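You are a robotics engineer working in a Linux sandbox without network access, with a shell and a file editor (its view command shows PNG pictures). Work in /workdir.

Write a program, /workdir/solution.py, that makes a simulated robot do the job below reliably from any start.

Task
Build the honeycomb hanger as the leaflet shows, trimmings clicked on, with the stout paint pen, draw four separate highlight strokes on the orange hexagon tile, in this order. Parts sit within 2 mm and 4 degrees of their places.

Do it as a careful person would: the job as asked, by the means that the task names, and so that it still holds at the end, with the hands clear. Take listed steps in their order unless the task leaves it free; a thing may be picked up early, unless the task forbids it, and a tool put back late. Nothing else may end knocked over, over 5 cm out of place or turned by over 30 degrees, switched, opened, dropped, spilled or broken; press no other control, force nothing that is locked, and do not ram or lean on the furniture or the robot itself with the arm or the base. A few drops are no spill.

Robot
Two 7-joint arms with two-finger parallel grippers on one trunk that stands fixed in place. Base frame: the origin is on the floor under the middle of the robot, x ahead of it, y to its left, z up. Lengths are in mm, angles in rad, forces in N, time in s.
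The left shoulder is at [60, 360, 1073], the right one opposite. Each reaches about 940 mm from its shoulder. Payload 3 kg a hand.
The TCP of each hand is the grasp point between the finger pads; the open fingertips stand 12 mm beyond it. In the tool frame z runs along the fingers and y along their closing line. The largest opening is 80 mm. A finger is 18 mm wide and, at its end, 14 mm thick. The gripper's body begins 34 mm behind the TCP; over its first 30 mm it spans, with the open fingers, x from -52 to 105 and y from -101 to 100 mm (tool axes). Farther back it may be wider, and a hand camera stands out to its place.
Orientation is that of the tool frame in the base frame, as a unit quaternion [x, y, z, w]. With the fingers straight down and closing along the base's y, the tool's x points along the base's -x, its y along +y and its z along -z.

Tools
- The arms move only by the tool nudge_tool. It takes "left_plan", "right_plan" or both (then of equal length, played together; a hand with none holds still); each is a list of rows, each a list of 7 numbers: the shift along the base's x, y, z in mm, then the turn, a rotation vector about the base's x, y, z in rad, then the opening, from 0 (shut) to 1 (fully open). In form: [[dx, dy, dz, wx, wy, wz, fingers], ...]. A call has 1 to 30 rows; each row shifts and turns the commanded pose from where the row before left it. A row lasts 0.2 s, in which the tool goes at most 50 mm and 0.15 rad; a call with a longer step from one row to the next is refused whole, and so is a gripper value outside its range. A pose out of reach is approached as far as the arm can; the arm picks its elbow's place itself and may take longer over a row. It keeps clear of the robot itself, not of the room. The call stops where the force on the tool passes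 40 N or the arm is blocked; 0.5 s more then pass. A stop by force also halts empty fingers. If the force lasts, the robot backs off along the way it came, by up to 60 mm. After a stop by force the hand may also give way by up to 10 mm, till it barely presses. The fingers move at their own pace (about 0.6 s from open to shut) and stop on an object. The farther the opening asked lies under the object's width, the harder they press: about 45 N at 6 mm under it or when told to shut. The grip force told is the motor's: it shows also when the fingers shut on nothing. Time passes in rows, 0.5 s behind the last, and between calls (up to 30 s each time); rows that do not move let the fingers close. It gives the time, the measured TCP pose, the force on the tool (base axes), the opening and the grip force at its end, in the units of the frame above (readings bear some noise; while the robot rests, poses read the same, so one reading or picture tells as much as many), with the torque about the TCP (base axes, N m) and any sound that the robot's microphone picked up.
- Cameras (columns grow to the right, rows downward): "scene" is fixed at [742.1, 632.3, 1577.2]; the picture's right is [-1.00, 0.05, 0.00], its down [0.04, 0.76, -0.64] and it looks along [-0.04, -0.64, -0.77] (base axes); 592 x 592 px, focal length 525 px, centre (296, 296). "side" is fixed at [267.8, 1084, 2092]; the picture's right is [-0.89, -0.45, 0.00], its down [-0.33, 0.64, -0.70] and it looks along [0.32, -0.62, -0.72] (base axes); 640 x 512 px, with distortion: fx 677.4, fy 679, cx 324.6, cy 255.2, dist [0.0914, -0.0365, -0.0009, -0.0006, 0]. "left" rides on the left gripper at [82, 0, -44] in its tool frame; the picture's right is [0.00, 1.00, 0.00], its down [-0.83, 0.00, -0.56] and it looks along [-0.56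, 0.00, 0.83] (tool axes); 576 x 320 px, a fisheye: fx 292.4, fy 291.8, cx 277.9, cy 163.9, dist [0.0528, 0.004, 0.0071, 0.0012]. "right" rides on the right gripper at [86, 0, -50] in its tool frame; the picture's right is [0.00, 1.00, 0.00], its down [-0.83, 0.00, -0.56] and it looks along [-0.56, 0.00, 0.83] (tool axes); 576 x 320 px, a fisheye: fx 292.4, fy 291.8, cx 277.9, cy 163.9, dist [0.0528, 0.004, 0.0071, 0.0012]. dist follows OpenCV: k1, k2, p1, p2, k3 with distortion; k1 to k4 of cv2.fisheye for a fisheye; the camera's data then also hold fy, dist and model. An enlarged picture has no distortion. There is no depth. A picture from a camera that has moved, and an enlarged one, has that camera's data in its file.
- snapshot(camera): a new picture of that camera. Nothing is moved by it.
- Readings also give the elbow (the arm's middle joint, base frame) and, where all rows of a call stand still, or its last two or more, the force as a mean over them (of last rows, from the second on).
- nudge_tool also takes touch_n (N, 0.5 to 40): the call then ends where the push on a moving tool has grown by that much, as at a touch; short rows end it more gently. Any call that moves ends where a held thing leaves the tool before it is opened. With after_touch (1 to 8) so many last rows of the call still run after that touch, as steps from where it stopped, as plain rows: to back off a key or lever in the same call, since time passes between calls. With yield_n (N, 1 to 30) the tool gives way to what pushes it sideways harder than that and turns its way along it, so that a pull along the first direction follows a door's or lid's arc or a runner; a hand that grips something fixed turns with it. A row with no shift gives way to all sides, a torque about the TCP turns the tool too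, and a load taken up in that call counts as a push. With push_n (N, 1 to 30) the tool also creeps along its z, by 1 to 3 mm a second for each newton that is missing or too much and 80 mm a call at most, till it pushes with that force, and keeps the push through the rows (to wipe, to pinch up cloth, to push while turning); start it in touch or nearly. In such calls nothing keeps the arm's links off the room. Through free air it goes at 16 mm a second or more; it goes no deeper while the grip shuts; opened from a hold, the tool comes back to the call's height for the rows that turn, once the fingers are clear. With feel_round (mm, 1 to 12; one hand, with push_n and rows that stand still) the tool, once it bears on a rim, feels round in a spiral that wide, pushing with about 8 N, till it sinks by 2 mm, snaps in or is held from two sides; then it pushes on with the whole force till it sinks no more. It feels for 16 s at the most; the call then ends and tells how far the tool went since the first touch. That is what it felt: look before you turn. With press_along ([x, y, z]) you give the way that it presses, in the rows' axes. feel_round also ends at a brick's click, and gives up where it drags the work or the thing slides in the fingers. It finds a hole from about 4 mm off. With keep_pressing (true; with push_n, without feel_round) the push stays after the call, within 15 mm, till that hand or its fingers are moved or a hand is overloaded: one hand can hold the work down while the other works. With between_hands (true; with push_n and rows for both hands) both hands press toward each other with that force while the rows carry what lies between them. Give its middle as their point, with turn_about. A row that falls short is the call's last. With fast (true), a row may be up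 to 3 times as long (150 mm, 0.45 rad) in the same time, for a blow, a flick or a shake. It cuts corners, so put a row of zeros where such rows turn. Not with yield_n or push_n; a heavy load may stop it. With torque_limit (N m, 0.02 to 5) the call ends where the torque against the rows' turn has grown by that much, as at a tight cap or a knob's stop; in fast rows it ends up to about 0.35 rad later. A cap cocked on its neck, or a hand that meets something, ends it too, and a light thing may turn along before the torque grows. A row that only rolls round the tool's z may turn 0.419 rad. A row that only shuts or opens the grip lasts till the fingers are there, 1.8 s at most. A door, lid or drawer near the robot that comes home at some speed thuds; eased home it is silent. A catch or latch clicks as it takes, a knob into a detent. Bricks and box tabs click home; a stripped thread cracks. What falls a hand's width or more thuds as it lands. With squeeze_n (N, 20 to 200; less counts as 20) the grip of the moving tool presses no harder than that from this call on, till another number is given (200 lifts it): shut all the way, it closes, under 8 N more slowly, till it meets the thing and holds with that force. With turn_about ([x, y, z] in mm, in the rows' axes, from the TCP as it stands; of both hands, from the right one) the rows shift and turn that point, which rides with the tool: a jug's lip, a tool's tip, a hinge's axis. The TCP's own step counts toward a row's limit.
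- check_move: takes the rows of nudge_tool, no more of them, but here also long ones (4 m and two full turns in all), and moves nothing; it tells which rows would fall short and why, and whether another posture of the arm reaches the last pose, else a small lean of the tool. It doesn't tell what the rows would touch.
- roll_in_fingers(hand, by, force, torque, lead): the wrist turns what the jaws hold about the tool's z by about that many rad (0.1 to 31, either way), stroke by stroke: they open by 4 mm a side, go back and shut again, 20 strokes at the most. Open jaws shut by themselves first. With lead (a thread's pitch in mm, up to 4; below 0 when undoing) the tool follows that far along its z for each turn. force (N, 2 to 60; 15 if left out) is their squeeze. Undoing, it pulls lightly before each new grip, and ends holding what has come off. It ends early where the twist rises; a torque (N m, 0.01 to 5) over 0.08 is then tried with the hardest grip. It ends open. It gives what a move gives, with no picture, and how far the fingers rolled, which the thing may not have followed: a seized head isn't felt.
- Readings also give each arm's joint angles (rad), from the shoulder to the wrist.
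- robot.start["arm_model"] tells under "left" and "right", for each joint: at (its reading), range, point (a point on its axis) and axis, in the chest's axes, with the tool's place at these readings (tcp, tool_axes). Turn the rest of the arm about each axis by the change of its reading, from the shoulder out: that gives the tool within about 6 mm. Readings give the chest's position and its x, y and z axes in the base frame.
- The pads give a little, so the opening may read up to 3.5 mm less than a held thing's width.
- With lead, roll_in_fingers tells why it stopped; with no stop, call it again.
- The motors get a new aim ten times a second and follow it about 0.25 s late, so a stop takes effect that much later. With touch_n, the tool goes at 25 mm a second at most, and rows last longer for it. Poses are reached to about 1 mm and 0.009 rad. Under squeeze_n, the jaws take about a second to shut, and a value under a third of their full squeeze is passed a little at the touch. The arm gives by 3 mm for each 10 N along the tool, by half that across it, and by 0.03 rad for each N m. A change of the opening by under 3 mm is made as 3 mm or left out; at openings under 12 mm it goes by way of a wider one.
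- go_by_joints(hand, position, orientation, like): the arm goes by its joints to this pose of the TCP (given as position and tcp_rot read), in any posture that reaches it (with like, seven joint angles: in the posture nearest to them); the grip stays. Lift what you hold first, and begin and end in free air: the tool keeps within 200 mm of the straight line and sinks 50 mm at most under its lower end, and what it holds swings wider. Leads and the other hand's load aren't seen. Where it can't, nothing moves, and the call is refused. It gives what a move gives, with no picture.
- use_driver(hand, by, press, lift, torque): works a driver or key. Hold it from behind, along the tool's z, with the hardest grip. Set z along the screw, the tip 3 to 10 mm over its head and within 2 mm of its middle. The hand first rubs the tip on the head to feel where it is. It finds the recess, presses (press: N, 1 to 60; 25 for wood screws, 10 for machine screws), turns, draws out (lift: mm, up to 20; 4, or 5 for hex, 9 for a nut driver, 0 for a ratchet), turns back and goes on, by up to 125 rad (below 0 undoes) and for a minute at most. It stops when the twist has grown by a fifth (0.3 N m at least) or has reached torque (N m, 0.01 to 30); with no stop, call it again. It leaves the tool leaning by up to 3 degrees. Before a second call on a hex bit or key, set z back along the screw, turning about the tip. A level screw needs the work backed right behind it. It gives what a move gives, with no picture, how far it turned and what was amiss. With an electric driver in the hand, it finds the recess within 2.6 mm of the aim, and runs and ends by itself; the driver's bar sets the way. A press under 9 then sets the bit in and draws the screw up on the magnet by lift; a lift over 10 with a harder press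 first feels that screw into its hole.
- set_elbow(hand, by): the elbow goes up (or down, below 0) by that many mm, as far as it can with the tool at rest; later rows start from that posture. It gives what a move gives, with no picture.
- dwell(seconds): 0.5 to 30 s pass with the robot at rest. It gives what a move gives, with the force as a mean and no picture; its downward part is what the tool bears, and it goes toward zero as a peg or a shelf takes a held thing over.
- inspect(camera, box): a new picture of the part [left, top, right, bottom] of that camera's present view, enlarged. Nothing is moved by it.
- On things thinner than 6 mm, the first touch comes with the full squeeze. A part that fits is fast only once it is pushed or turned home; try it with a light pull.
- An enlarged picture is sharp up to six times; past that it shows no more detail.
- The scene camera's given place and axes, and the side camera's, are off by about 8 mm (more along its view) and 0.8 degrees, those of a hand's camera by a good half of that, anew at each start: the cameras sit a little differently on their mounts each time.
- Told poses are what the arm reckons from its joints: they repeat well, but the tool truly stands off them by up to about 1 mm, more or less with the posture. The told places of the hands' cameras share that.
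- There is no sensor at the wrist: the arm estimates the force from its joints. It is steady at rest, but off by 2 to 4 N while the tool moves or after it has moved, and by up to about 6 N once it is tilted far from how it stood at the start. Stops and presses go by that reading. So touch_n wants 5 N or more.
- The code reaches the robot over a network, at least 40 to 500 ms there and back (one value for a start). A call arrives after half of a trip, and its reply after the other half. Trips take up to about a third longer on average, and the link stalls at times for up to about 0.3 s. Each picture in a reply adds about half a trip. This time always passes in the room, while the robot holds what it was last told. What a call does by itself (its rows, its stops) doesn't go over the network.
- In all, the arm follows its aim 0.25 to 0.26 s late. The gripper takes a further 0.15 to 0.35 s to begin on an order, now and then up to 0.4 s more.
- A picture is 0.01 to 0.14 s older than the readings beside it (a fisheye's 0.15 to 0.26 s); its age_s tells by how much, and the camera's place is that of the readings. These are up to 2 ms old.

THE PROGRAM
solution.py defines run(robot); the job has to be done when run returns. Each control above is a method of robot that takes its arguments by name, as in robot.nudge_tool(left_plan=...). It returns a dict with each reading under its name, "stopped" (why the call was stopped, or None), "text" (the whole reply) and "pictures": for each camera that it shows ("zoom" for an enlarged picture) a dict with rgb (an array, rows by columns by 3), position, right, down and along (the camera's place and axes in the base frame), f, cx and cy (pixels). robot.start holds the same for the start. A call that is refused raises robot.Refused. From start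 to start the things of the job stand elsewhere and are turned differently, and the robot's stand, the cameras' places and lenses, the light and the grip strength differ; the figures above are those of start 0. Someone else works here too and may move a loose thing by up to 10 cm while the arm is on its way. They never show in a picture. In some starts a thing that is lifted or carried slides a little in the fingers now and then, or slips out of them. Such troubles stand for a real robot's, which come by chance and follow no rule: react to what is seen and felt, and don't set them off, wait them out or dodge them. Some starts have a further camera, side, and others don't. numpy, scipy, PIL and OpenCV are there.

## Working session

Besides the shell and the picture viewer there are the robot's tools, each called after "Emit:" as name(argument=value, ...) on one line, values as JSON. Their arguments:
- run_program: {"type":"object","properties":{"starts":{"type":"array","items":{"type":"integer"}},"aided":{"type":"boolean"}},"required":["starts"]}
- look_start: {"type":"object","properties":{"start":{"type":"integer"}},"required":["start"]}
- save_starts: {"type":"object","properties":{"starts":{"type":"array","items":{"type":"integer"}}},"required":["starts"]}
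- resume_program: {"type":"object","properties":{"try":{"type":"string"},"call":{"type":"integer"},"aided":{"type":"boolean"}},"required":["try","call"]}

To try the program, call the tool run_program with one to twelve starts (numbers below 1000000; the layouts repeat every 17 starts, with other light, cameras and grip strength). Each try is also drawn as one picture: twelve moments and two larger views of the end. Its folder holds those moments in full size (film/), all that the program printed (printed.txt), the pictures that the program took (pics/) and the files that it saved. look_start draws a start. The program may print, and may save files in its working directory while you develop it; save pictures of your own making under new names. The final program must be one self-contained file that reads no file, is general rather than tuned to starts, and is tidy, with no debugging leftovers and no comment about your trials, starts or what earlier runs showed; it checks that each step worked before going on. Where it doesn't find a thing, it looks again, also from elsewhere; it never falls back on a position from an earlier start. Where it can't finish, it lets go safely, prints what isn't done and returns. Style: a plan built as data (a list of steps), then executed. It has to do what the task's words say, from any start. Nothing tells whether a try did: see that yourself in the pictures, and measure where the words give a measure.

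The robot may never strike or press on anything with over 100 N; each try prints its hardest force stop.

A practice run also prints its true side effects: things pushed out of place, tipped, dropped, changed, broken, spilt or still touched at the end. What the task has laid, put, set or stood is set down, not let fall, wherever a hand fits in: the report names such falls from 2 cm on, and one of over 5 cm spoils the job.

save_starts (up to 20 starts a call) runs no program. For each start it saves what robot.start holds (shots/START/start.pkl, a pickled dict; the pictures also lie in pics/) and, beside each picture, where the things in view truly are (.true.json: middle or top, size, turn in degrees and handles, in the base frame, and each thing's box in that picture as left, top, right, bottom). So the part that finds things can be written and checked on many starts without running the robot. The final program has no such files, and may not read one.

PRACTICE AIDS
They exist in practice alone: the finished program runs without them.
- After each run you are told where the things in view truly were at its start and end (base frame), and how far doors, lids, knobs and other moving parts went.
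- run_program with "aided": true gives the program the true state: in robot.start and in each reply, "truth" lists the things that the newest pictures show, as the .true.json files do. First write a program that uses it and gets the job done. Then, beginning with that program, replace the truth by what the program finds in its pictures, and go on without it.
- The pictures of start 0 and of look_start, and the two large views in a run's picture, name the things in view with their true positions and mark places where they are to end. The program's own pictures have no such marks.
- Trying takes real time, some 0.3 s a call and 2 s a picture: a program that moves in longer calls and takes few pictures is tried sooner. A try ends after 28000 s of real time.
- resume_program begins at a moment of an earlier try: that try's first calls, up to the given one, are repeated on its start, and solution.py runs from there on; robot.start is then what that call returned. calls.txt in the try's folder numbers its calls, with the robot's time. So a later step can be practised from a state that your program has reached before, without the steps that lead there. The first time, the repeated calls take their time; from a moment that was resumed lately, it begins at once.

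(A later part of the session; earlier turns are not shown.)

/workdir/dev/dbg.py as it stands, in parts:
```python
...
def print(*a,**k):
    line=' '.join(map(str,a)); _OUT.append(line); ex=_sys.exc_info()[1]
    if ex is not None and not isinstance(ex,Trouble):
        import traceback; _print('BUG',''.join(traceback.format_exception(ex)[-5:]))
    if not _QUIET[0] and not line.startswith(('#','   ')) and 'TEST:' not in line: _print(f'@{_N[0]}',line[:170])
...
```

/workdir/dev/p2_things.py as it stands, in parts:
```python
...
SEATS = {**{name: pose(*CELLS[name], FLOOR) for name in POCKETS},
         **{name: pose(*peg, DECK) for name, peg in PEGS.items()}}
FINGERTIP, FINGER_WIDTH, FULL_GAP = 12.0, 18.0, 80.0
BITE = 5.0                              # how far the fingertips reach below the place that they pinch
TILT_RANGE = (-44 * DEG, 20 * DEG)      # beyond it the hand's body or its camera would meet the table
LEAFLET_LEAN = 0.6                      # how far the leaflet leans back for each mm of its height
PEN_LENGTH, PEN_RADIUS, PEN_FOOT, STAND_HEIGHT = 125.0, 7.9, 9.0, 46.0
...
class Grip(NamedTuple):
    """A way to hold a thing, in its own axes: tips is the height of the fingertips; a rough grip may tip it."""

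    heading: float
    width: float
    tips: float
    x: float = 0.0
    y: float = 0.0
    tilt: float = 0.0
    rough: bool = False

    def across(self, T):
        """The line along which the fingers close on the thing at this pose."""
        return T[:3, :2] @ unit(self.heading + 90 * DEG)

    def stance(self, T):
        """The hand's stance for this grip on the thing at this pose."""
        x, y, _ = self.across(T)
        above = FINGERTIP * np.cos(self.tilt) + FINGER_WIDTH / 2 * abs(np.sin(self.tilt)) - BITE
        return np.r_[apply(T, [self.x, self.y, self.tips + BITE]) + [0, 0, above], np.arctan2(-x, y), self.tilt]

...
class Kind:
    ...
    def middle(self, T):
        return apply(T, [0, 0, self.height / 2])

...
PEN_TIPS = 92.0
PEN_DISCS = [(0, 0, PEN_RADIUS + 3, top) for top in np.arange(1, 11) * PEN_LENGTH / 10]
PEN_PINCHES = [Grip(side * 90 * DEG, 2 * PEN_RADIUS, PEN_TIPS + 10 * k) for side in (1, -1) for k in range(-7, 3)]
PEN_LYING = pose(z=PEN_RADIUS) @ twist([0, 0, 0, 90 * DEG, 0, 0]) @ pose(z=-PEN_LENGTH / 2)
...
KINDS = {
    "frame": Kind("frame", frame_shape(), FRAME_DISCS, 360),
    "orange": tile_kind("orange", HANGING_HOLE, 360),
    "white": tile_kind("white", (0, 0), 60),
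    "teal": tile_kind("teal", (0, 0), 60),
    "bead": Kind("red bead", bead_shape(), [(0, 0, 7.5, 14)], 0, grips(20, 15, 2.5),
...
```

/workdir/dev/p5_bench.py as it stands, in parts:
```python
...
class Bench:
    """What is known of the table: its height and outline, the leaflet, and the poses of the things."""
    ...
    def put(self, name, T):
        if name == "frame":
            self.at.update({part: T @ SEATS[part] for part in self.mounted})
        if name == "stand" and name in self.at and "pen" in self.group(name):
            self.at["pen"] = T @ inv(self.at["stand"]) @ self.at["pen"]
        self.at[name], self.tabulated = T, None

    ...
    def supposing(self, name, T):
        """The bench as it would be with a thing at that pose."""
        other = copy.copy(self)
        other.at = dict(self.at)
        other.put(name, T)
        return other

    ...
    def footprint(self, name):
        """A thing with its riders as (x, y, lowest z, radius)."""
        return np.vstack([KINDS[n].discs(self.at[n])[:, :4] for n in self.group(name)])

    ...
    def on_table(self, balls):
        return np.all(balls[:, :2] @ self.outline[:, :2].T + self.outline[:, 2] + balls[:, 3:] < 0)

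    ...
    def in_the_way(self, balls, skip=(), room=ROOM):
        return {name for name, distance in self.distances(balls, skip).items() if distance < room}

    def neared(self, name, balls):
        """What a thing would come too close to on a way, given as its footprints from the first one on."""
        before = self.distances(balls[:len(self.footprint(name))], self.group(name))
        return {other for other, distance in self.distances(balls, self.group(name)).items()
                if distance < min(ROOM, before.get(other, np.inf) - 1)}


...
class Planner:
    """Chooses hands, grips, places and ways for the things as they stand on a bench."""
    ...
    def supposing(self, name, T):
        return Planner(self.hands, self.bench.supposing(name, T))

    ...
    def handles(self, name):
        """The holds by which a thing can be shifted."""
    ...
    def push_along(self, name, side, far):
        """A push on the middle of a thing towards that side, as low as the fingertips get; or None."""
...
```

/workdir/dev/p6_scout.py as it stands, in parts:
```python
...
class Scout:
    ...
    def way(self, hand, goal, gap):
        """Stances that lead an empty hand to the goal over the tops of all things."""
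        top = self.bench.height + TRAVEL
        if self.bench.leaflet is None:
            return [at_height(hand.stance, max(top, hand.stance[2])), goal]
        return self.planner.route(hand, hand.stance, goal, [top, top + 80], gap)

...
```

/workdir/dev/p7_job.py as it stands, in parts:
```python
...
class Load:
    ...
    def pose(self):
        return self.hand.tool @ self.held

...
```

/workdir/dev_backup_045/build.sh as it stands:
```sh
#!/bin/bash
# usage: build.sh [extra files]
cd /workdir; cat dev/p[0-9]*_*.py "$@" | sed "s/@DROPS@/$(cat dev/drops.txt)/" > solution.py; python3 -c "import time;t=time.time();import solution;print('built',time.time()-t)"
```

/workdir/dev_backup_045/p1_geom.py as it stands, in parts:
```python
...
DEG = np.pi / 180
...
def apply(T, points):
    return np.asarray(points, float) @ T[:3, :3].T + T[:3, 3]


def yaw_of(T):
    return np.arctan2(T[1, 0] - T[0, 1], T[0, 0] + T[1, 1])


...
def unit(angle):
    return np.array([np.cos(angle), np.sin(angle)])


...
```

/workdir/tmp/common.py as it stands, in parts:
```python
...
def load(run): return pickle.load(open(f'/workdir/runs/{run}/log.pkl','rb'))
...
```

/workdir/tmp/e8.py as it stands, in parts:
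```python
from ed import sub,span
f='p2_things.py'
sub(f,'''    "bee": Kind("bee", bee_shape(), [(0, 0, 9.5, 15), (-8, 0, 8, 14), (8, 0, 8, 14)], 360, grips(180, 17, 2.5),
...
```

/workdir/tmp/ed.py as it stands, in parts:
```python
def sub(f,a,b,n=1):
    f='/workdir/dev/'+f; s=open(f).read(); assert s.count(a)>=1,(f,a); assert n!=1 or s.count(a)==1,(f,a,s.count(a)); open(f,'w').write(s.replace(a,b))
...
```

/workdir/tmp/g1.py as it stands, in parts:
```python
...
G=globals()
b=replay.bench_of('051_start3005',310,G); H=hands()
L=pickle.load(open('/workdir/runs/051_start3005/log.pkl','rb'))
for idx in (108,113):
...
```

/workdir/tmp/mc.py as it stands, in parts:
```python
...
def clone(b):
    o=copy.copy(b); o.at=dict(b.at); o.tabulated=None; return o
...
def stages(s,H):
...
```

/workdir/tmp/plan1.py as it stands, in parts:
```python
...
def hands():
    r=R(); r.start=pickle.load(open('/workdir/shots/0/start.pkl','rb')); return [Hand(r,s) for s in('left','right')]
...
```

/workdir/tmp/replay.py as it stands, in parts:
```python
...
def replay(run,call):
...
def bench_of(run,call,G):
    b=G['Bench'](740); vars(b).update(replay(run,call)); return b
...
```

```bash
cd /workdir; tail -4 tmp/m_a.txt | cut -c1-200; cat > tmp/g3.py <<'E'
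from mc import *
import replay
H=hands()
def case3(seed):
    rng=np.random.default_rng(seed); s=int(rng.integers(17)); st,way=stages(s,H)['pen']
    b=Bench(740); vars(b).update(st); b=clone(b); b.shunned=[]
    while True:
        c=way[rng.integers(len(way))][:2,3]+rng.normal(size=2)*110
        T=pose(*c,740,rng.random()*7)@PEN_LYING; b.put('pen',T); f=b.footprint('pen')
        if b.on_table(f) and not b.in_the_way(f+[0,0,2,-3],{'pen'},-8): return b
b=replay.bench_of('051_start3005',310,globals()); L=pickle.load(open('/workdir/runs/051_start3005/log.pkl','rb')); b.at=dict(L[113]['at']); b.mounted=set(SEATS); b.tabulated=None
for b in [b]+[case3(int(a)) for a in sys.argv[1:]]:
    P=Planner(H,b); T=b.at['pen']; print('pen',KINDS['pen'].middle(T).round(),round(yaw_of(T)/DEG),'stand',b.at['stand'][:2,3].round(),'frame',b.at['frame'][:2,3].round(),collections.Counter(tuple(sorted(h.blockers)) for h in P.handles('pen')))
    for far in (45,90):
        for side in np.arange(105,270,15)*DEG:
            G=pose(*far*unit(side))@T
            lane=np.vstack([b.supposing('pen',pose(*g*unit(side))@T).footprint('pen') for g in range(0,far+1,5)])+[0,0,4,-2]
            hs=P.supposing('pen',G).handles('pen'); p=P.push_along('pen',side,far)
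            print('  ',far,round(side/DEG),b.neared('pen',lane),len(hs),sum(not h.blockers for h in hs),p and (p.hand.side,p.start[:2].round(),(p.start[3:]/DEG).round()))
E
cd tmp; python3 g3.py 73 68 98
```

```text
28 L 11 [ 935. -291.] yaw 21 leaf [977. -27.] -> stuck [] 5s
30 L 1 [1011. -339.] yaw 43 leaf [900. -18.] -> stuck [] 6s
59 L 13 [1009. -144.] yaw 170 leaf [938. 165.] -> stuck [] 3s
[('ok', 52), ('stuck', 8)]
pen [831.  26. 750.] 174 stand [ 764. -248.] frame [648.  18.] Counter()
   45 105 set() 0 0 ('right', array([854., -58.]), array([195., -30.]))
   45 120 set() 41 41 ('right', array([867., -35.]), array([210., -30.]))
   45 135 set() 61 61 None
   45 150 set() 61 61 None
   45 165 set() 57 57 None
   45 180 set() 49 49 None
   45 195 set() 37 37 None
   45 210 set() 23 23 None
   45 225 set() 5 5 None
   45 240 set() 1 1 ('left', array([875., 101.]), array([-210.,  -30.]))
   45 255 set() 0 0 ('left', array([855., 114.]), array([-15.,  20.]))
   90 105 set() 94 94 ('right', array([854., -58.]), array([195., -30.]))
   90 120 set() 110 110 ('right', array([867., -35.]), array([210., -30.]))
   90 135 set() 110 88 None
   90 150 {'frame'} 100 54 None
   90 165 {'frame', 'teal'} 85 30 None
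   90 180 {'frame', 'teal'} 76 10 None
   90 195 {'frame'} 64 14 None
   90 210 set() 48 28 None
   90 225 set() 29 29 None
   90 240 set() 13 11 ('left', array([875., 101.]), array([-210.,  -30.]))
   90 255 set() 6 4 ('left', array([855., 114.]), array([-195.,  -30.]))
pen [ 858. -101.  748.] 35 stand [ 763. -250.] frame [650.  20.] Counter()
   45 105 set() 0 0 ('right', array([ 881., -186.]), array([195., -30.]))
   45 120 set() 0 0 ('right', array([ 904., -180.]), array([210., -30.]))
   45 135 set() 0 0 None
   45 150 set() 0 0 None
   45 165 set() 0 0 None
   45 180 set() 4 4 None
   45 195 set() 6 6 None
   45 210 set() 6 6 None
   45 225 set() 2 2 None
   45 240 set() 0 0 None
   45 255 set() 0 0 None
   90 105 set() 0 0 ('right', array([ 881., -186.]), array([195., -30.]))
   90 120 set() 0 0 ('right', array([ 904., -180.]), array([210., -30.]))
   90 135 set() 0 0 None
   90 150 set() 25 25 None
   90 165 set() 51 51 None
   90 180 set() 60 49 None
   90 195 set() 64 28 None
   90 210 set() 58 13 None
   90 225 set() 46 5 None
   90 240 set() 25 0 None
   90 255 set() 6 0 None
pen [ 881. -219.  748.] 125 stand [ 771. -359.] frame [680. -20.] Counter()
   45 105 set() 0 0 ('right', array([ 891., -260.]), array([195., -30.]))
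   45 120 set() 1 1 None
   45 135 set() 2 2 None
   45 150 set() 3 3 None
   45 165 set() 4 4 None
   45 180 set() 4 4 None
   45 195 set() 4 2 None
   45 210 set() 4 0 None
   45 225 set() 3 0 None
   45 240 set() 3 0 None
   45 255 set() 1 0 ('right', array([ 896., -163.]), array([165., -44.]))
   90 105 set() 0 0 ('right', array([ 891., -260.]), array([195., -30.]))
   90 120 set() 2 2 None
   90 135 set() 6 6 None
   90 150 set() 10 10 None
   90 165 set() 12 12 None
   90 180 set() 15 13 None
   90 195 set() 15 12 None
   90 210 set() 15 6 None
   90 225 {'stand'} 10 2 None
   90 240 {'stand'} 7 0 None
   90 255 {'stand'} 3 0 None
pen [ 873. -295.  748.] 62 stand [ 865. -356.] frame [695. -20.] Counter({('stand',): 2})
   45 105 set() 4 4 None
   45 120 set() 6 6 None
   45 135 set() 10 6 None
   45 150 set() 14 3 None
   45 165 {'stand'} 16 3 None
   45 180 {'stand'} 16 1 None
   45 195 {'stand'} 16 0 None
   45 210 {'stand'} 16 0 None
   45 225 {'stand'} 12 0 None
   45 240 {'stand'} 8 0 None
   45 255 {'stand'} 6 0 None
   90 105 set() 4 4 None
   90 120 set() 12 12 None
   90 135 set() 25 23 None
   90 150 set() 37 17 None
   90 165 {'stand'} 41 15 None
   90 180 {'stand'} 43 13 None
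   90 195 {'stand'} 41 8 None
   90 210 {'stand'} 37 3 None
   90 225 {'stand'} 28 0 None
   90 240 {'stand'} 18 0 None
   90 255 {'stand'} 8 0 None
```

```bash
cd /workdir; python3 - <<'E'
import sys; sys.path.insert(0,'tmp')
from ed import *
sub('p2_things.py',"BITE = 5.0                              # how far the fingertips reach below the place that they pinch\n","")
sub('p2_things.py','''    """A way to hold a thing, in its own axes: tips is the height of the fingertips; a rough grip may tip it."""
''','''    """A way to hold a thing, in its own axes.

    tips: the height of the fingertips.  rough: whether the grip may tip the thing.
    bite: how far the fingertips reach below the place that they pinch.
    """
''')
sub('p2_things.py',"    rough: bool = False\n","    rough: bool = False\n    bite: float = 5.0\n")
sub('p2_things.py',"abs(np.sin(self.tilt)) - BITE","abs(np.sin(self.tilt)) - self.bite")
sub('p2_things.py',"        return np.r_[apply(T, [self.x, self.y, self.tips + BITE]) + [0, 0, above], np.arctan2(-x, y), self.tilt]","        return np.r_[apply(T, [self.x, self.y, self.tips + self.bite]) + [0, 0, above], np.arctan2(-x, y), self.tilt]")
sub('p2_things.py',"PEN_PINCHES = [Grip(side * 90 * DEG, 2 * PEN_RADIUS, PEN_TIPS + 10 * k) for side in (1, -1) for k in range(-7, 3)]","PEN_PINCHES = [Grip(side * 90 * DEG, 2 * PEN_RADIUS, PEN_TIPS + 10 * k, bite=PEN_RADIUS)\n               for side in (1, -1) for k in range(-7, 3)]")
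E
grep -n BITE dev/*.py; awk 'length>120' dev/p[0-9]*_*.py; echo "5 teal bee doubt pen" > dev/drops.txt; dev/build.sh dev/dbg.py
```

```text
built 0.5564937591552734
```

Emit:
run_program(starts=[3003,3005,3006,3008], aided=true)

```text
start 3003: the program ran to its end; ended at 854 s after 462 calls; force stops 0; side effects: none; picture: runs/052_start3003/film.png
truly, at the start (base frame, mm): honeycomb frame middle [826.0, 153.0, 753.0], turned -2.0 degrees; teal hexagon tile middle [644.0, -283.0, 747.0], turned 54.0 degrees; orange hexagon tile middle [703.0, 447.0, 747.0], turned -77.0 degrees; white hexagon tile middle [634.0, 100.0, 747.0], turned 72.0 degrees; red bead middle [665.0, 204.0, 747.0], turned -89.0 degrees; small sunflower middle [747.0, 17.0, 747.0], turned 17.0 degrees; gingham bow middle [867.0, -160.0, 748.0], turned 80.0 degrees; resin bee middle [803.0, 300.0, 747.0], turned 95.0 degrees; stout paint pen middle [859.0, -332.0, 811.0], turned -68.0 degrees
truly, at the end (base frame, mm): honeycomb frame middle [686.0, -22.0, 753.0], turned -2.0 degrees; teal hexagon tile middle [627.0, -39.0, 753.0], turned 58.0 degrees; orange hexagon tile middle [685.0, -75.0, 753.0], turned -2.0 degrees; white hexagon tile middle [744.0, -43.0, 753.0], turned 58.0 degrees; red bead middle [685.0, -53.0, 767.0], turned -91.0 degrees; small sunflower middle [745.0, -43.0, 768.0], turned 34.0 degrees; gingham bow middle [687.0, -9.0, 768.0], turned -1.0 degrees; resin bee middle [627.0, -39.0, 768.0], turned -1.0 degrees; stout paint pen middle [861.0, -332.0, 812.0], turned -170.0 degrees
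@55 lay the orange tile into the frame: the left hand lost its hold
@56 the orange tile fell
@69 lay the orange tile into the frame: the left hand lost its hold
@71 the orange tile fell
@152 lay the teal tile into the frame: the right hand lost its hold
@154 the teal tile fell
@211 click the sunflower on: forced doubt {'teal', 'white'}
@259 click the bee on: the left hand lost its hold
@261 the bee fell
@351 draw stroke 1: the right hand lost its hold
@353 the pen fell
@372 @JOINTS right [620.0, -300.0, 1089.8078753230998] -> [619.7, -300.3, 1089.6] [-0.122, 0.031, 0.23, 1.983, -0.007, 1.126, 0.112] None
@376 @JOINTS right [620.0, -300.0, 1089.8078753230998] -> [620.2, -299.7, 1089.4] [-0.105, 0.035, 0.215, 1.979, -0.01, 1.129, 0.113] None
@396 @JOINTS right [620.0, -300.0, 1089.8078753230998] -> [619.5, -299.9, 1089.6] [0.028, 0.031, 0.08, 1.983, 0.0, 1.129, 0.112] None
@462 done

start 3005: the program ran to its end; ended at 858 s after 376 calls; force stops 0; side effects: none; picture: runs/052_start3005/film.png
truly, at the start (base frame, mm): honeycomb frame middle [742.0, 99.0, 753.0], turned -157.0 degrees; teal hexagon tile middle [884.0, -133.0, 747.0], turned 80.0 degrees; orange hexagon tile middle [772.0, 361.0, 747.0], turned 2.0 degrees; white hexagon tile middle [661.0, 413.0, 747.0], turned -1.0 degrees; red bead middle [665.0, 279.0, 747.0], turned 123.0 degrees; small sunflower middle [673.0, -347.0, 747.0], turned 15.0 degrees; gingham bow middle [733.0, -123.0, 748.0], turned 79.0 degrees; resin bee middle [804.0, 261.0, 747.0], turned -51.0 degrees; stout paint pen middle [764.0, -249.0, 811.0], turned -80.0 degrees; pen stand middle [763.0, -250.0, 763.0], turned -80.0 degrees
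truly, at the end (base frame, mm): honeycomb frame middle [659.0, 4.0, 753.0], turned -157.0 degrees; teal hexagon tile middle [706.0, 44.0, 753.0], turned 83.0 degrees; orange hexagon tile middle [639.0, 53.0, 753.0], turned -157.0 degrees; white hexagon tile middle [598.0, -2.0, 753.0], turned -37.0 degrees; red bead middle [647.0, 32.0, 767.0], turned 126.0 degrees; small sunflower middle [597.0, -2.0, 768.0], turned 22.0 degrees; gingham bow middle [664.0, -9.0, 768.0], turned -157.0 degrees; resin bee middle [706.0, 44.0, 768.0], turned -156.0 degrees; stout paint pen middle [911.0, -66.0, 748.0], turned 173.0 degrees
@40 lay the orange tile into the frame: the fingers do not get down to the orange tile
@108 lay the teal tile into the frame: the left hand lost its hold
@110 the teal tile fell
@165 click the sunflower on: forced doubt {'teal', 'white'}
@212 click the bee on: the left hand lost its hold
@214 the bee fell
@286 draw stroke 1: the right hand lost its hold
@288 the pen fell
@332 draw stroke 1: the fallen pen could not be picked up
@351 draw stroke 1: the fallen pen could not be picked up
@365 draw stroke 1: the fallen pen could not be picked up
@371 draw stroke 1: the fallen pen could not be picked up
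@375 draw stroke 1: the fallen pen could not be picked up
@376 not done: draw stroke 1; draw stroke 2; draw stroke 3; draw stroke 4; put the pen back; put the pen stand back

start 3006: the program ran to its end; ended at 591 s after 246 calls; force stops 0; side effects: none; picture: runs/052_start3006/film.png
truly, at the start (base frame, mm): honeycomb frame middle [858.0, 135.0, 753.0], turned 76.0 degrees; teal hexagon tile middle [822.0, -199.0, 747.0], turned 54.0 degrees; orange hexagon tile middle [751.0, 345.0, 747.0], turned 78.0 degrees; white hexagon tile middle [637.0, 324.0, 747.0], turned 19.0 degrees; red bead middle [646.0, 60.0, 747.0], turned 78.0 degrees; small sunflower middle [731.0, -23.0, 747.0], turned 178.0 degrees; gingham bow middle [675.0, -238.0, 748.0], turned 54.0 degrees; resin bee middle [666.0, 236.0, 747.0], turned 111.0 degrees; stout paint pen middle [681.0, -350.0, 811.0], turned -114.0 degrees; pen stand middle [679.0, -351.0, 763.0], turned -114.0 degrees
truly, at the end (base frame, mm): honeycomb frame middle [678.0, 103.0, 753.0], turned 75.0 degrees; teal hexagon tile middle [681.0, 41.0, 753.0], turned 74.0 degrees; orange hexagon tile middle [729.0, 90.0, 753.0], turned 75.0 degrees; white hexagon tile middle [712.0, 156.0, 753.0], turned 15.0 degrees; red bead middle [708.0, 95.0, 767.0], turned 73.0 degrees; small sunflower middle [712.0, 155.0, 768.0], turned -176.0 degrees; gingham bow middle [675.0, -238.0, 748.0], turned 54.0 degrees; resin bee middle [682.0, 121.0, 760.0], turned 133.0 degrees; stout paint pen middle [681.0, -350.0, 811.0], turned -114.0 degrees; pen stand middle [679.0, -351.0, 763.0], turned -114.0 degrees
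@39 bring the frame within reach: the fingers do not get down to the frame
@111 lay the teal tile into the frame: the right hand lost its hold
@113 the teal tile fell
@165 click the sunflower on: forced doubt {'teal', 'white'}
@213 click the bee on: the left hand lost its hold
@215 the bee fell
@220 click the bee on: the bee could not be taken
@224 PUSH bee left [720.81 100.98 779.4 ] h-120 t-44 by [-19.05  11.  ]
@236 click the bee on: the bee could not be taken
@239 click the bee on: the bee could not be taken
@242 click the bee on: the bee could not be taken
@245 click the bee on: the bee could not be taken
@246 not done: click the bee on; click the bow on; draw stroke 1; draw stroke 2; draw stroke 3; draw stroke 4; put the pen back; put the pen stand back

start 3008: the program ran to its end; ended at 692 s after 385 calls; force stops 0; side effects: none; picture: runs/052_start3008/film.png
truly, at the start (base frame, mm): honeycomb frame middle [771.0, 68.0, 753.0], turned 2.0 degrees; teal hexagon tile middle [784.0, -407.0, 747.0], turned 106.0 degrees; orange hexagon tile middle [820.0, 255.0, 747.0], turned -13.0 degrees; white hexagon tile middle [649.0, 258.0, 747.0], turned -110.0 degrees; red bead middle [743.0, 229.0, 747.0], turned -46.0 degrees; small sunflower middle [738.0, -102.0, 747.0], turned 85.0 degrees; gingham bow middle [896.0, -175.0, 748.0], turned 124.0 degrees; resin bee middle [687.0, -95.0, 747.0], turned 79.0 degrees; stout paint pen middle [707.0, -205.0, 811.0], turned -82.0 degrees; pen stand middle [707.0, -206.0, 763.0], turned -82.0 degrees
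truly, at the end (base frame, mm): honeycomb frame middle [667.0, 41.0, 753.0], turned 2.0 degrees; teal hexagon tile middle [609.0, 20.0, 753.0], turned 122.0 degrees; orange hexagon tile middle [669.0, -12.0, 753.0], turned 2.0 degrees; white hexagon tile middle [727.0, 23.0, 753.0], turned -119.0 degrees; red bead middle [668.0, 10.0, 767.0], turned -43.0 degrees; small sunflower middle [727.0, 23.0, 768.0], turned 110.0 degrees; gingham bow middle [667.0, 54.0, 768.0], turned 2.0 degrees; resin bee middle [609.0, 20.0, 768.0], turned 2.0 degrees; stout paint pen middle [708.0, -204.0, 812.0], turned -38.0 degrees; pen stand middle [708.0, -206.0, 763.0], turned -83.0 degrees
@82 lay the teal tile into the frame: the right hand lost its hold
@84 the teal tile fell
@127 click the sunflower on: forced doubt {'white', 'teal'}
@174 click the bee on: the left hand lost its hold
@176 the bee fell
@271 draw stroke 1: the right hand lost its hold
@273 the pen fell
@385 done
```

```bash
cd /workdir; cat > tmp/seg.sh <<'E'
#!/bin/bash
# seg.sh RUN a b
awk -F'[# ]' -v a=$2 -v b=$3 '{n=$2+0} /^#/ && n>b {exit} /^#/ && n>=a {seen=1} seen {print}' /workdir/runs/$1/debug.txt | cut -c1-${4:-200}
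E
chmod +x tmp/seg.sh; tmp/seg.sh 052_start3005 35 43; echo; tmp/seg.sh 052_start3006 33 42; echo; tmp/seg.sh 052_start3005 286 366 | grep -v "sight_stowed\|travel<overlook\|park<"
```

```text
#35 L18 sight<shift<_logged_shift l frame q0.96 n0 [650.4  21.1 739.8] yaw-156.2 lean0.2 d0.7 err(fwd,left,up) [-0.06  0.47 -0.21] -0.2 0.3s
#36 t63 travel<take<fetch l 3r  -> [655.2  77.8 915.1] [-36.4   0.1] gap 21.3 0 F [-0.5  0.3 -0.2]  
#37 t67 travel<take<fetch l 18r  -> [770.7 363.8 823.3] [62.   0.2] gap 68.6 0 F [-1.6 -1.1 -1.7]  
#38 L19 sight<take<fetch l orange q0.99 n0 [770.8 361.8 739.4] yaw2.2 lean0.3 d2.0 err(fwd,left,up) [ 0.1   1.43 -0.56] 0.2 0.1s
#39 t70 take<fetch<place l 1r  -> [770.4 361.1 789.7] [62.5 -0.1] gap 68.6 0 F [-1.2 -0.5  0.1]  
#40 t72 take<fetch<place l 9r {'touch_n': 10} -> [772.1 360.8 765. ] [62.4 -0. ] gap 68.6 0 F [-0.9 -0.4  0.2] TOUCH 
lay the orange tile into the frame: the fingers do not get down to the orange tile
#41 t76 clear_hands<attempt<run l 10r  -> [772.4 361.1 913.7] [62.4 -0.2] gap 68.6 0 F [-1.1 -0.3  0. ]  
#42 t79 travel<take<fetch l 14r  -> [771.6 362.1 821.9] [ 2.1 -0.2] gap 68.6 0 F [-1.2  0.1 -0.6]  
#43 L20 sight<take<fetch l orange q0.14 n0 [773.6 349.9 739.5] yaw16.2 lean0.0 d12.2 err(fwd,left,up) [-66.88  15.31  -0.54] 0.2 0.2s

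#33 t54 let_go<shift<_logged_shift r 6r  -> [609.6  49.3 821. ] [80.2  0.4] gap 28.0 0 F [ 1.6  1.5 -1.4]  
#34 L18 sight<shift<_logged_shift r bead q0.98 n0 [610.   50.1 740.5] yaw0.0 lean0.2 d1.0 err(fwd,left,up) [0.08 0.03 0.46] 0.0 0.1s
   MOVE frame left heading17 Grip(heading=np.float64(-1.0471975511965979), width=8.2, tips=7.8, x=np.float64(86.83668048798032), y=np.float64(16.129249999999995), tilt=0.3490658503988659, rough=False,
#35 t59 park<travel<take r 18r  -> [ 449.9 -400.3 1050.9] [ 0.  -0.1] gap 28.0 0 F [0.5 1.9 0.6]  
#36 t64 travel<take<shift l 18r  -> [882.8 219.5 829.2] [16.6 20.2] gap 20.6 0 F [ 0.9 -0.2  0.3]  
#37 L19 sight<take<shift l frame q0.97 n0 [876.7 131.4 739.7] yaw76.5 lean0.2 d1.8 err(fwd,left,up) [ 0.26  1.08 -0.28] 0.5 0.3s
#38 t65 take<shift<_logged_shift l 1r  -> [881.  220.1 791.2] [16.2 19.9] gap 20.6 0 F [ 0.8 -2.   0.3]  
#39 t68 take<shift<_logged_shift l 9r {'touch_n': 10} -> [881.5 219.2 765.4] [16.3 20. ] gap 20.8 0 F [-1.4 -1.4  6.2]  
bring the frame within reach: the fingers do not get down to the frame
#40 t70 clear_hands<attempt<run l 11r  -> [881.4 219.3 914.2] [16.2 19.9] gap 20.6 0 F [-0.2 -0.2 -0.4]  
   MOVE frame left heading-44 Grip(heading=np.float64(4.188790204786391), width=8.2, tips=7.8, x=np.float64(-86.83668048798032), y=np.float64(16.129249999999995), tilt=0.3490658503988659, rough=False,
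#41 t74 travel<take<shift l 14r  -> [840.6  50.5 826.7] [-43.5  19.8] gap 20.6 0 F [ 2.  -0.9 -0.5]  
#42 L20 sight<take<shift l frame q0.22 n0 [883.4 144.4 739.3] yaw74.9 lean0.3 d14.6 err(fwd,left,up) [56.68 28.69 -0.67] 0.9 0.3s

#286 t546 carry<fetch_pen<draw r 13r  -> [750.7 -29.8 901.8] [88.2  0.1] gap 29.4 0 F [ 1.3 -3.7 -1.2] TEST: the held thing left the tool 
draw stroke 1: the right hand lost its hold
#287 t548 settle_grip<gone<clear_hands r 3r  -> [750.8 -29.9 902.3] [88.2  0.2] gap 0.0 28 F [ 1.4 -3.4 -0.9]  
#288 t550 settle_grip<gone<clear_hands r 3r  -> [750.8 -29.9 902.3] [88.2  0.2] gap 0.0 28 F [ 1.4 -3.4 -0.9]  
the pen fell
#289 t552 grip<clear_hands<attempt r 5r  -> [750.8 -29.9 902.3] [88.2  0.2] gap 29.0 0 F [ 1.4 -3.4 -0.9]  
#290 t553 clear_hands<attempt<run r 1r  -> [750.9 -29.8 916.4] [88.2 -0. ] gap 29.0 0 F [-0.6 -2.   0.6]  
#294 L106 FALLEN pick_out_stray<search<attempt r pen at [728.  37. 741.] False true ([911.0, -66.0, 748.0], 173.0, 90, [737.0, 759.0]) 5.8s
#295 L107 FALLEN pick_out_stray<search<attempt r pen at [616. -29. 741.] False true ([911.0, -66.0, 748.0], 173.0, 90, [737.0, 759.0]) 5.4s
#300 L110 FALLEN pick_out_stray<search<attempt l pen at [709.  61. 741.] False true ([911.0, -66.0, 748.0], 173.0, 90, [737.0, 759.0]) 4.2s
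#301 L111 FALLEN pick_out_stray<search<attempt l pen at [726.  13. 741.] False true ([911.0, -66.0, 748.0], 173.0, 90, [737.0, 759.0]) 4.4s
#302 L112 FALLEN pick_out_stray<search<attempt l pen at [661.  66. 741.] False true ([911.0, -66.0, 748.0], 173.0, 90, [737.0, 759.0]) 4.1s
#307 L115 FALLEN pick_out_stray<search<attempt r pen at [730.  44. 741.] False true ([911.0, -66.0, 748.0], 173.0, 90, [737.0, 759.0]) 3.9s
#308 L116 FALLEN pick_out_stray<search<attempt r pen at [711.  -3. 741.] False true ([911.0, -66.0, 748.0], 173.0, 90, [737.0, 759.0]) 4.0s
#309 L117 FALLEN pick_out_stray<search<attempt r pen at [611. -23. 741.] False true ([911.0, -66.0, 748.0], 173.0, 90, [737.0, 759.0]) 4.3s
#313 L120 FALLEN pick_out_stray<search<attempt r pen at [724.  35. 741.] False true ([911.0, -66.0, 748.0], 173.0, 90, [737.0, 759.0]) 4.5s
#314 L121 FALLEN pick_out_stray<search<attempt r pen at [615. -28. 741.] False true ([911.0, -66.0, 748.0], 173.0, 90, [737.0, 759.0]) 4.8s
#315 L122 FALLEN pick_out_stray<search<attempt r pen at [688.  68. 741.] False true ([911.0, -66.0, 748.0], 173.0, 90, [737.0, 759.0]) 4.3s
#320 L125 FALLEN pick_out_stray<search<attempt l pen at [729.  45. 741.] False true ([911.0, -66.0, 748.0], 173.0, 90, [737.0, 759.0]) 4.9s
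#321 L126 FALLEN pick_out_stray<search<attempt l pen at [698.   7. 741.] False true ([911.0, -66.0, 748.0], 173.0, 90, [737.0, 759.0]) 6.0s
#325 L129 FALLEN pick_out_stray<search<attempt l pen at [731.  41. 741.] False true ([911.0, -66.0, 748.0], 173.0, 90, [737.0, 759.0]) 5.6s
#326 L130 FALLEN pick_out_stray<search<attempt l pen at [685.  66. 741.] False true ([911.0, -66.0, 748.0], 173.0, 90, [737.0, 759.0]) 5.9s
#327 L131 FALLEN pick_out_stray<search<attempt l pen at [ 778. -230.  741.] False true ([911.0, -66.0, 748.0], 173.0, 90, [737.0, 759.0]) 4.6s
#332 L134 FALLEN pick_out_stray<search<attempt r pen at [910. -44. 741.] mid [908.8 -63.3 750.3] yaw175 lean88 true ([911.0, -66.0, 748.0], 173.0, 90, [737.0, 759.0]) 5.7s
draw stroke 1: the fallen pen could not be picked up
#337 L137 FALLEN pick_out_stray<search<attempt l pen at [708.  63. 741.] False true ([911.0, -66.0, 748.0], 173.0, 90, [737.0, 759.0]) 5.7s
#342 L140 FALLEN pick_out_stray<search<attempt r pen at [732.  42. 741.] False true ([911.0, -66.0, 748.0], 173.0, 90, [737.0, 759.0]) 5.5s
#346 L143 FALLEN pick_out_stray<search<attempt r pen at [728.  33. 741.] False true ([911.0, -66.0, 748.0], 173.0, 90, [737.0, 759.0]) 6.1s
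#347 L144 FALLEN pick_out_stray<search<attempt r pen at [616. -29. 741.] False true ([911.0, -66.0, 748.0], 173.0, 90, [737.0, 759.0]) 4.4s
#351 L147 FALLEN pick_out_stray<search<attempt r pen at [918. -49. 741.] mid [909.  -64.6 750.2] yaw175 lean88 true ([911.0, -66.0, 748.0], 173.0, 90, [737.0, 759.0]) 4.4s
draw stroke 1: the fallen pen could not be picked up
#355 L150 FALLEN pick_out_stray<search<attempt r pen at [732.  45. 741.] False true ([911.0, -66.0, 748.0], 173.0, 90, [737.0, 759.0]) 5.4s
#356 L151 FALLEN pick_out_stray<search<attempt r pen at [713.  -1. 741.] False true ([911.0, -66.0, 748.0], 173.0, 90, [737.0, 759.0]) 5.8s
#360 L154 FALLEN pick_out_stray<search<attempt r pen at [728.  33. 741.] False true ([911.0, -66.0, 748.0], 173.0, 90, [737.0, 759.0]) 5.6s
#361 L155 FALLEN pick_out_stray<search<attempt r pen at [616. -29. 741.] False true ([911.0, -66.0, 748.0], 173.0, 90, [737.0, 759.0]) 5.6s
#365 L158 FALLEN pick_out_stray<search<attempt r pen at [918. -50. 741.] mid [907.7 -64.4 750.2] yaw175 lean88 true ([911.0, -66.0, 748.0], 173.0, 90, [737.0, 759.0]) 5.0s
draw stroke 1: the fallen pen could not be picked up
```

```bash
cd /workdir; tmp/seg.sh 052_start3003 351 400 | grep -v "sight_stowed"; echo; tmp/seg.sh 052_start3006 213 240 | grep -v "sight_stowed\|travel<overlook\|park<"
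```

```text
#351 t648 carry<fetch_pen<draw r 11r  -> [ 729.5 -180.4  903.5] [56.6 14.9] gap 29.3 0 F [-0.5 -0.7 -1.2] TEST: the held thing left the tool heard: thud
draw stroke 1: the right hand lost its hold
#352 t649 settle_grip<gone<clear_hands r 3r  -> [ 728.7 -179.8  903.6] [56.6 14.9] gap 0.0 31 F [-0.6 -0.5 -0.7]  
#353 t650 settle_grip<gone<clear_hands r 3r  -> [ 728.7 -179.8  903.6] [56.6 14.9] gap 0.0 31 F [-0.5 -0.4 -0.8]  
the pen fell
#354 t653 grip<clear_hands<attempt r 5r  -> [ 728.7 -179.8  903.6] [56.6 14.9] gap 28.9 0 F [-0.5 -0.4 -0.8]  
#355 t653 clear_hands<attempt<run r 1r  -> [ 729.7 -180.4  913.9] [56.6 14.9] gap 28.9 0 F [-0.8 -0.1  0.4]  
#356 t656 travel<overlook<search r 10r  -> [ 619.5 -149.1 1089.9] [0.2 0.1] gap 80.2 0 F [-1.  -0.2 -0.7]  
#359 L128 FALLEN pick_out_stray<search<attempt r pen at [ 739. -182.  740.] mid [ 728.  -174.2  749.1] yaw-142 lean91 true ([729.0, -174.0, 748.0], 36.0, 90, [738.0, 758.0]) 6.4s
   MOVE pen right heading126 Grip(heading=-1.5707963267948966, width=15.8, tips=32.0, x=0.0, y=0.0, tilt=-0.6457718232379019, rough=False, bite=7.9) lift32 -> [ 797.02 -182.76  747.71]
#360 t670 travel<take<shift r 22r  -> [ 741.5 -192.5  822.3] [125.6 -36.9] gap 29.3 0 F [-0.9  0.  -2.3]  
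#361 L129 sight<take<shift r pen q0.83 n0 [ 766.  -223.8  746.9] yaw-141.6 lean89.5 d4.0 err(fwd,left,up) [-62.06  -1.09   8.94] 0.0 0.2s
#362 t671 take<shift<_logged_shift r 1r  -> [ 743.1 -191.2  786. ] [126.4 -37.3] gap 29.3 0 F [-2.3 -1.  -0.1]  
#363 t673 take<shift<_logged_shift r 9r {'touch_n': 10} -> [ 743.5 -192.   755.1] [126.4 -37.3] gap 29.3 0 F [-2.7 -1.8 -0.3]  
#364 L130 sight<take<shift r pen q0.91 n0 [ 766.4 -223.9  746.8] yaw-141.5 lean88.1 d0.7 err(fwd,left,up) [-62.35  -0.5    8.83] 0.0 0.1s
#365 t675 grip<take<shift r 5r  -> [ 743.5 -191.8  755.1] [126.4 -37.2] gap 14.1 44 F [-3.1 -2.1  1.5]  
#366 t678 shift<_logged_shift<make_way r 10r  -> [ 757.5 -178.7  786.6] [173.  -38.9] gap 14.1 43 F [-2.4 -3.  -1.1]  
#367 t681 shift<_logged_shift<make_way r 13r {'touch_n': 8} -> [ 757.7 -178.4  755.3] [173.  -38.7] gap 14.1 44 F [ 0.1 -0.4  1.8] TOUCH 
#368 t683 grip<let_go<shift r 5r  -> [ 757.7 -178.3  755.7] [173.1 -39.2] gap 29.3 0 F [-0.2 -1.2  1.4]  
#369 t684 let_go<shift<_logged_shift r 6r  -> [ 758.  -178.2  820.6] [173.1 -39.2] gap 29.3 0 F [-1.4 -0.2 -1. ]  
#370 L131 FALLEN find_again<shift<_logged_shift r pen at [ 735. -176.  749.] mid [ 735.3 -173.4  749.6] yaw-97 lean87 true ([735.0, -174.0, 748.0], 83.0, 90, [737.0, 759.0]) 7.6s
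#371 t696 untwist<travel<take r 14r  -> [ 758.1 -177.9 1088.9] [172.9 -39.1] gap 29.3 0 F [ 0.  -1.1 -1.2]  
@JOINTS right [620.0, -300.0, 1089.8078753230998] -> [619.7, -300.3, 1089.6] [-0.122, 0.031, 0.23, 1.983, -0.007, 1.126, 0.112] None
#373 t706 travel<take<pick_up_pen r 28r  -> [ 699.1 -168.4  822.8] [173.1 -44.1] gap 29.3 0 F [-1.  -1.  -1.3]  
#374 L132 sight<take<pick_up_pen r pen q0.86 n0 [ 797.3 -181.5  747.1] yaw-97.0 lean89.3 d0.8 err(fwd,left,up) [-62.7   -0.08  10.15] 0.0 0.2s
#375 t709 untwist<travel<take r 14r  -> [ 698.8 -168.4 1090.8] [173. -44.] gap 29.3 0 F [-2.6 -0.7 -1.6]  
@JOINTS right [620.0, -300.0, 1089.8078753230998] -> [620.2, -299.7, 1089.4] [-0.105, 0.035, 0.215, 1.979, -0.01, 1.129, 0.113] None
#377 t715 travel<take<pick_up_pen r 10r  -> [ 697.9 -169.1  820.4] [-7.3 20.1] gap 29.3 0 F [-2.2 -0.1  0.5]  
#378 L133 sight<take<pick_up_pen r pen q0.93 n0 [ 795.9 -181.7  748.2] yaw-97.1 lean89.9 d1.5 err(fwd,left,up) [61.42  0.15 11.24] 0.0 0.2s
#379 t716 take<pick_up_pen<return_pen r 1r  -> [ 698.1 -168.4  785. ] [-7. 20.] gap 29.3 0 F [-1.1  0.9 -1.6]  
#380 t719 take<pick_up_pen<return_pen r 9r {'touch_n': 10} -> [ 697.8 -169.6  754.7] [-7.  19.8] gap 29.3 0 F [-0.8  0.   2.2]  
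#381 L134 sight<take<pick_up_pen r pen q0.88 n0 [ 796.8 -181.9  747.9] yaw-97.2 lean89.9 d0.3 err(fwd,left,up) [62.27 -0.38 10.87] 0.0 0.1s
#382 t721 grip<take<pick_up_pen r 5r  -> [ 697.8 -169.8  754.7] [-6.8 19.8] gap 14.1 44 F [-0.7 -0.3  3. ]  
#383 L135 measure_load<take_up<_slide_up r pen q0.86 n0 [ 796.9 -181.5  747.9] yaw-96.6 lean89.9 d0.6 err(fwd,left,up) [62.37 -0.06 10.91] 0.0 0.1s
#384 t728 carry<return_pen<draw r 30r  -> [ 850.4 -330.9  911.2] [162.1 -70.2] gap 14.1 43 F [-1.1 -2.2 -2.8]  
#385 t729 carry<return_pen<draw r 1r  -> [ 850.5 -330.9  911.1] [162.  -70.2] gap 14.1 44 F [-1.1 -2.2 -2.8]  
#386 L136 measure_load<return_pen<draw r pen q0.93 n0 [ 856.9 -333.1  811.3] yaw72.3 lean0.1 d0.4 err(fwd,left,up) [ 0.39 -0.87  0.32] 0.0 0.1s
#387 L137 sight<return_pen<draw r stand q1.00 n0 [ 859.3 -331.3  741.9] yaw22.1 lean0.2 d2.3 err(fwd,left,up) [ 0.24 -1.72  1.86] 0.1 0.1s
#388 t731 approach<_approach<return_pen r 8r  -> [ 852.4 -329.9  895.4] [162.  -70.2] gap 14.1 43 F [-2.9 -1.3 -0.9]  
#389 t732 approach<_approach<return_pen r 3r  -> [ 852.9 -329.   893.3] [162.1 -70.2] gap 14.1 43 F [-2.7 -2.2 -1.2]  
#390 t734 approach<_approach<return_pen r 4r  -> [ 853.6 -329.9  889.7] [162.  -70.1] gap 14.1 44 F [-2.7 -1.8 -1.8]  
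   approach miss [ 0.66 -0.46  0.06] [0.   0.08] held [-91.62  -0.21  40.09]
#391 t739 lower<return_pen<draw r 24r {'touch_n': 8} -> [ 853.9 -329.5  849.1] [162.  -70.1] gap 14.1 43 F [-1.5 -0.5 -0.9] TOUCH 
#392 t741 grip<let_go<return_pen r 5r  -> [ 853.8 -329.6  849. ] [162.  -70.2] gap 29.3 0 F [-1.5 -0.5 -1.3]  
#393 t743 let_go<return_pen<draw r 6r  -> [ 853.4 -329.5  913.5] [162.1 -70.2] gap 29.3 0 F [-2.6 -1.3 -3.2]  
#394 L138 sight<return_pen<draw r pen q0.76 n0 [ 857.7 -329.9  748.4] yaw72.3 lean1.0 d3.0 err(fwd,left,up) [ 2.79 -1.3  -0.55] 0.0 0.1s
#395 t745 untwist<travel<take r 9r  -> [ 853.2 -330.  1090.4] [162.1 -70.1] gap 29.3 0 F [-1.  -0.7 -0.9]  
@JOINTS right [620.0, -300.0, 1089.8078753230998] -> [619.5, -299.9, 1089.6] [0.028, 0.031, 0.08, 1.983, 0.0, 1.129, 0.112] None
#397 t751 travel<take<fetch_pen r 10r  -> [ 858.4 -331.8  919.3] [12.5 15. ] gap 29.3 0 F [ 0.3  1.6 -1.2]  
#398 L139 sight<take<fetch_pen r pen q0.97 n0 [ 859.2 -332.2  749.8] yaw72.3 lean0.1 d3.1 err(fwd,left,up) [-0.83 -0.04  0.82] 0.0 0.1s
#399 t752 take<fetch_pen<draw r 1r  -> [ 859.9 -331.9  886.6] [12.5 15.3] gap 29.3 0 F [-1.4  0.5  0.5]  
#400 t755 take<fetch_pen<draw r 9r {'touch_n': 10} -> [ 860.2 -331.6  855.4] [12.5 15.1] gap 29.3 0 F [-1.2  0.4 -0.6]  

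#213 t356 carry<place<secure l 14r  -> [676.6  59.8 798.5] [-101.3    0.1] gap 31.6 0 F [1.  0.3 1. ] TEST: the held thing left the tool 
click the bee on: the left hand lost its hold
#214 t358 settle_grip<gone<clear_hands l 3r  -> [676.2  59.5 798.2] [-101.2    0.2] gap 0.0 24 F [-0.1  1.   0.8]  
#215 t359 settle_grip<gone<clear_hands l 3r  -> [676.2  59.5 798.3] [-101.2    0.2] gap 0.0 23 F [-0.1  0.9  0.7]  
the bee fell
#216 t361 grip<clear_hands<attempt l 5r  -> [676.2  59.5 798.3] [-101.2    0.2] gap 30.0 0 F [-0.1  0.9  0.7]  
#217 t363 clear_hands<attempt<run l 8r  -> [676.2  59.6 915.8] [-101.2    0.2] gap 30.0 0 F [ 1.4 -0.3 -0.7]  
#220 L82 FALLEN pick_out_stray<search<attempt l bee at [693. 120. 740.] mid [684.5 121.5 761.6] yaw120 lean90 true ([684.0, 120.0, 760.0], 128.0, 90, [748.0, 771.0]) 26.6s
click the bee on: the bee could not be taken
#224 L84 FALLEN pick_out_stray<search<attempt r bee at [694. 136. 740.] mid [686.  121.1 760.6] yaw120 lean90 true ([684.0, 120.0, 760.0], 128.0, 90, [748.0, 771.0]) 31.2s
PUSH bee left [720.81 100.98 779.4 ] h-120 t-44 by [-19.05  11.  ]
#226 t442 travel<push<_logged_push l 21r  -> [719.8 100.4 844.4] [-120.1  -43.9] gap 79.6 0 F [-0.3 -0.4  1.9]  
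#227 L85 sight<push<_logged_push l bee q0.92 n0 [678.2 115.  760.2] yaw119.8 lean89.5 d2.4 err(fwd,left,up) [ 7.2  -2.53 12.22] -8.2 0.3s
#228 t444 push<_logged_push<make_way l 3r  -> [720.7 101.8 803.9] [-119.9  -43.9] gap 0.0 24 F [-0.6 -0.6  1.1]  
#229 t446 push<_logged_push<make_way l 9r {'touch_n': 8} -> [720.8 100.5 780.5] [-119.9  -44. ] gap 0.0 24 F [-1.2 -0.6  3.2]  
#230 t449 push<_logged_push<make_way l 8r {'touch_n': 10} -> [702.  112.1 780.5] [-119.9  -44. ] gap 0.0 24 F [ 0.9 -1.5  1.2]  
#231 t451 push<_logged_push<make_way l 6r  -> [701.8 111.6 845.4] [-119.9  -44. ] gap 0.0 24 F [-0.6 -1.1  0.2]  
#232 L86 sight<push<_logged_push l frame q0.88 n0 [696.5  97.9 740.5] yaw75.1 lean0.3 d0.7 err(fwd,left,up) [ 0.15 -0.08  0.49] 0.1 0.3s
#236 L88 FALLEN pick_out_stray<search<push l bee at [694. 122. 740.] mid [683.3 122.5 761.9] yaw128 lean66 true ([682.0, 121.0, 760.0], 133.0, 90, [748.0, 771.0]) 26.9s
click the bee on: the bee could not be taken
#239 L90 FALLEN pick_out_stray<search<attempt l bee at [690. 110. 740.] mid [684.3 121.4 759.9] yaw125 lean89 true ([682.0, 121.0, 760.0], 133.0, 90, [748.0, 771.0]) 26.7s
click the bee on: the bee could not be taken
```

```bash
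cd /workdir; for d in runs/03[4-7]_* runs/04[3-5]_* runs/04[7-9]_*; do f=$(grep -h " fell$\|slid in" $d/printed.txt | sed 's/^@[0-9]* //; s/the //; s/ fell//; s/draw stroke .: //' | tr '\n' ','); [ -n "$f" ] && echo "$(basename $d) $f"; done; ls -d runs/03[4-7]_* runs/04[3-5]_* runs/04[7-9]_* | wc -l; grep -h "left the tool" runs/03[4-7]_*/debug.txt runs/04[3-4]_*/debug.txt runs/04[7-9]_*/debug.txt | grep -v TEST | awk '{print $3}' | sort | uniq -c
```

```text
035_start57 bee,
035_start58 bow,pen,
035_start59 bow,pen,
037_start63 white tile,
037_start64 red bead,
043_start69 pen has slid in the fingers,
043_start73 orange tile,
043_start74 teal tile,
043_start77 teal tile,
043_start79 red bead,
044_start1002 bee,
044_start1004 teal tile,
044_start1008 pen,
044_start1009 pen has slid in the fingers,
045_start2001 bow,
045_start2003 orange tile,teal tile,pen,pen has slid in the fingers,
045_start2006 orange tile,
045_start2009 white tile,
047_start3001 white tile,pen has slid in the fingers,
047_start3003 orange tile,bee,
048_start3009 red bead,red bead,
048_start3014 orange tile,teal tile,teal tile,red bead,
74
      2 1:
      1 bee
      2 bow
     14 carry<place<mount
      1 carry<return_pen<attempt
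      2 carry<set_down<clear_hands
      1 clear_hands<attempt<_scrambled
      2 fetch_pen<draw<attempt
      1 grip<take<shift
      3 lower<thread<wrapped
      1 orange
      1 pen
      2 red
      1 settle_grip<gone<check_load
      1 shift<_logged_shift<one
      2 teal
      1 white
```

```bash
cd /workdir/tmp; (timeout 570 python3 mc.py 1000 110 bead bee sunflower bow > m_a.txt 2>&1 &) ; timeout 570 python3 mc.py 2000 90 orange white teal > m_b.txt 2>&1; cat m_a.txt m_b.txt | cut -c1-220
```

```text
[(('orange', 'ok'), 26), (('teal', 'ok'), 34), (('white', 'ok'), 30)]
```

```bash
cd /workdir/tmp; sleep 100; cat m_a.txt | cut -c1-220; pgrep -f mc.py
```

```text
12917
12919
```

```bash
cd /workdir/tmp; (timeout 500 python3 mc.py 3000 120 bee sunflower > m_b.txt 2>&1); cat m_a.txt m_b.txt | cut -c1-220
```

```text
1101 L 3 bow [755. -86. 763.] in frame [ 2. 31. 23.] lean 45 -> stuck 1 4s
[(('bead', 'ok'), 27), (('bee', 'ok'), 30), (('bow', 'ok'), 33), (('bow', 'stuck'), 1), (('sunflower', 'ok'), 19)]
3013 L 14 bee [671.  85. 760.] in frame [-20.  20.  20.] lean 89 -> stuck 0 1s
3097 L 9 sunflower [697. -21. 768.] in frame [51.  7. 28.] lean 179 -> 9 18 104s
```

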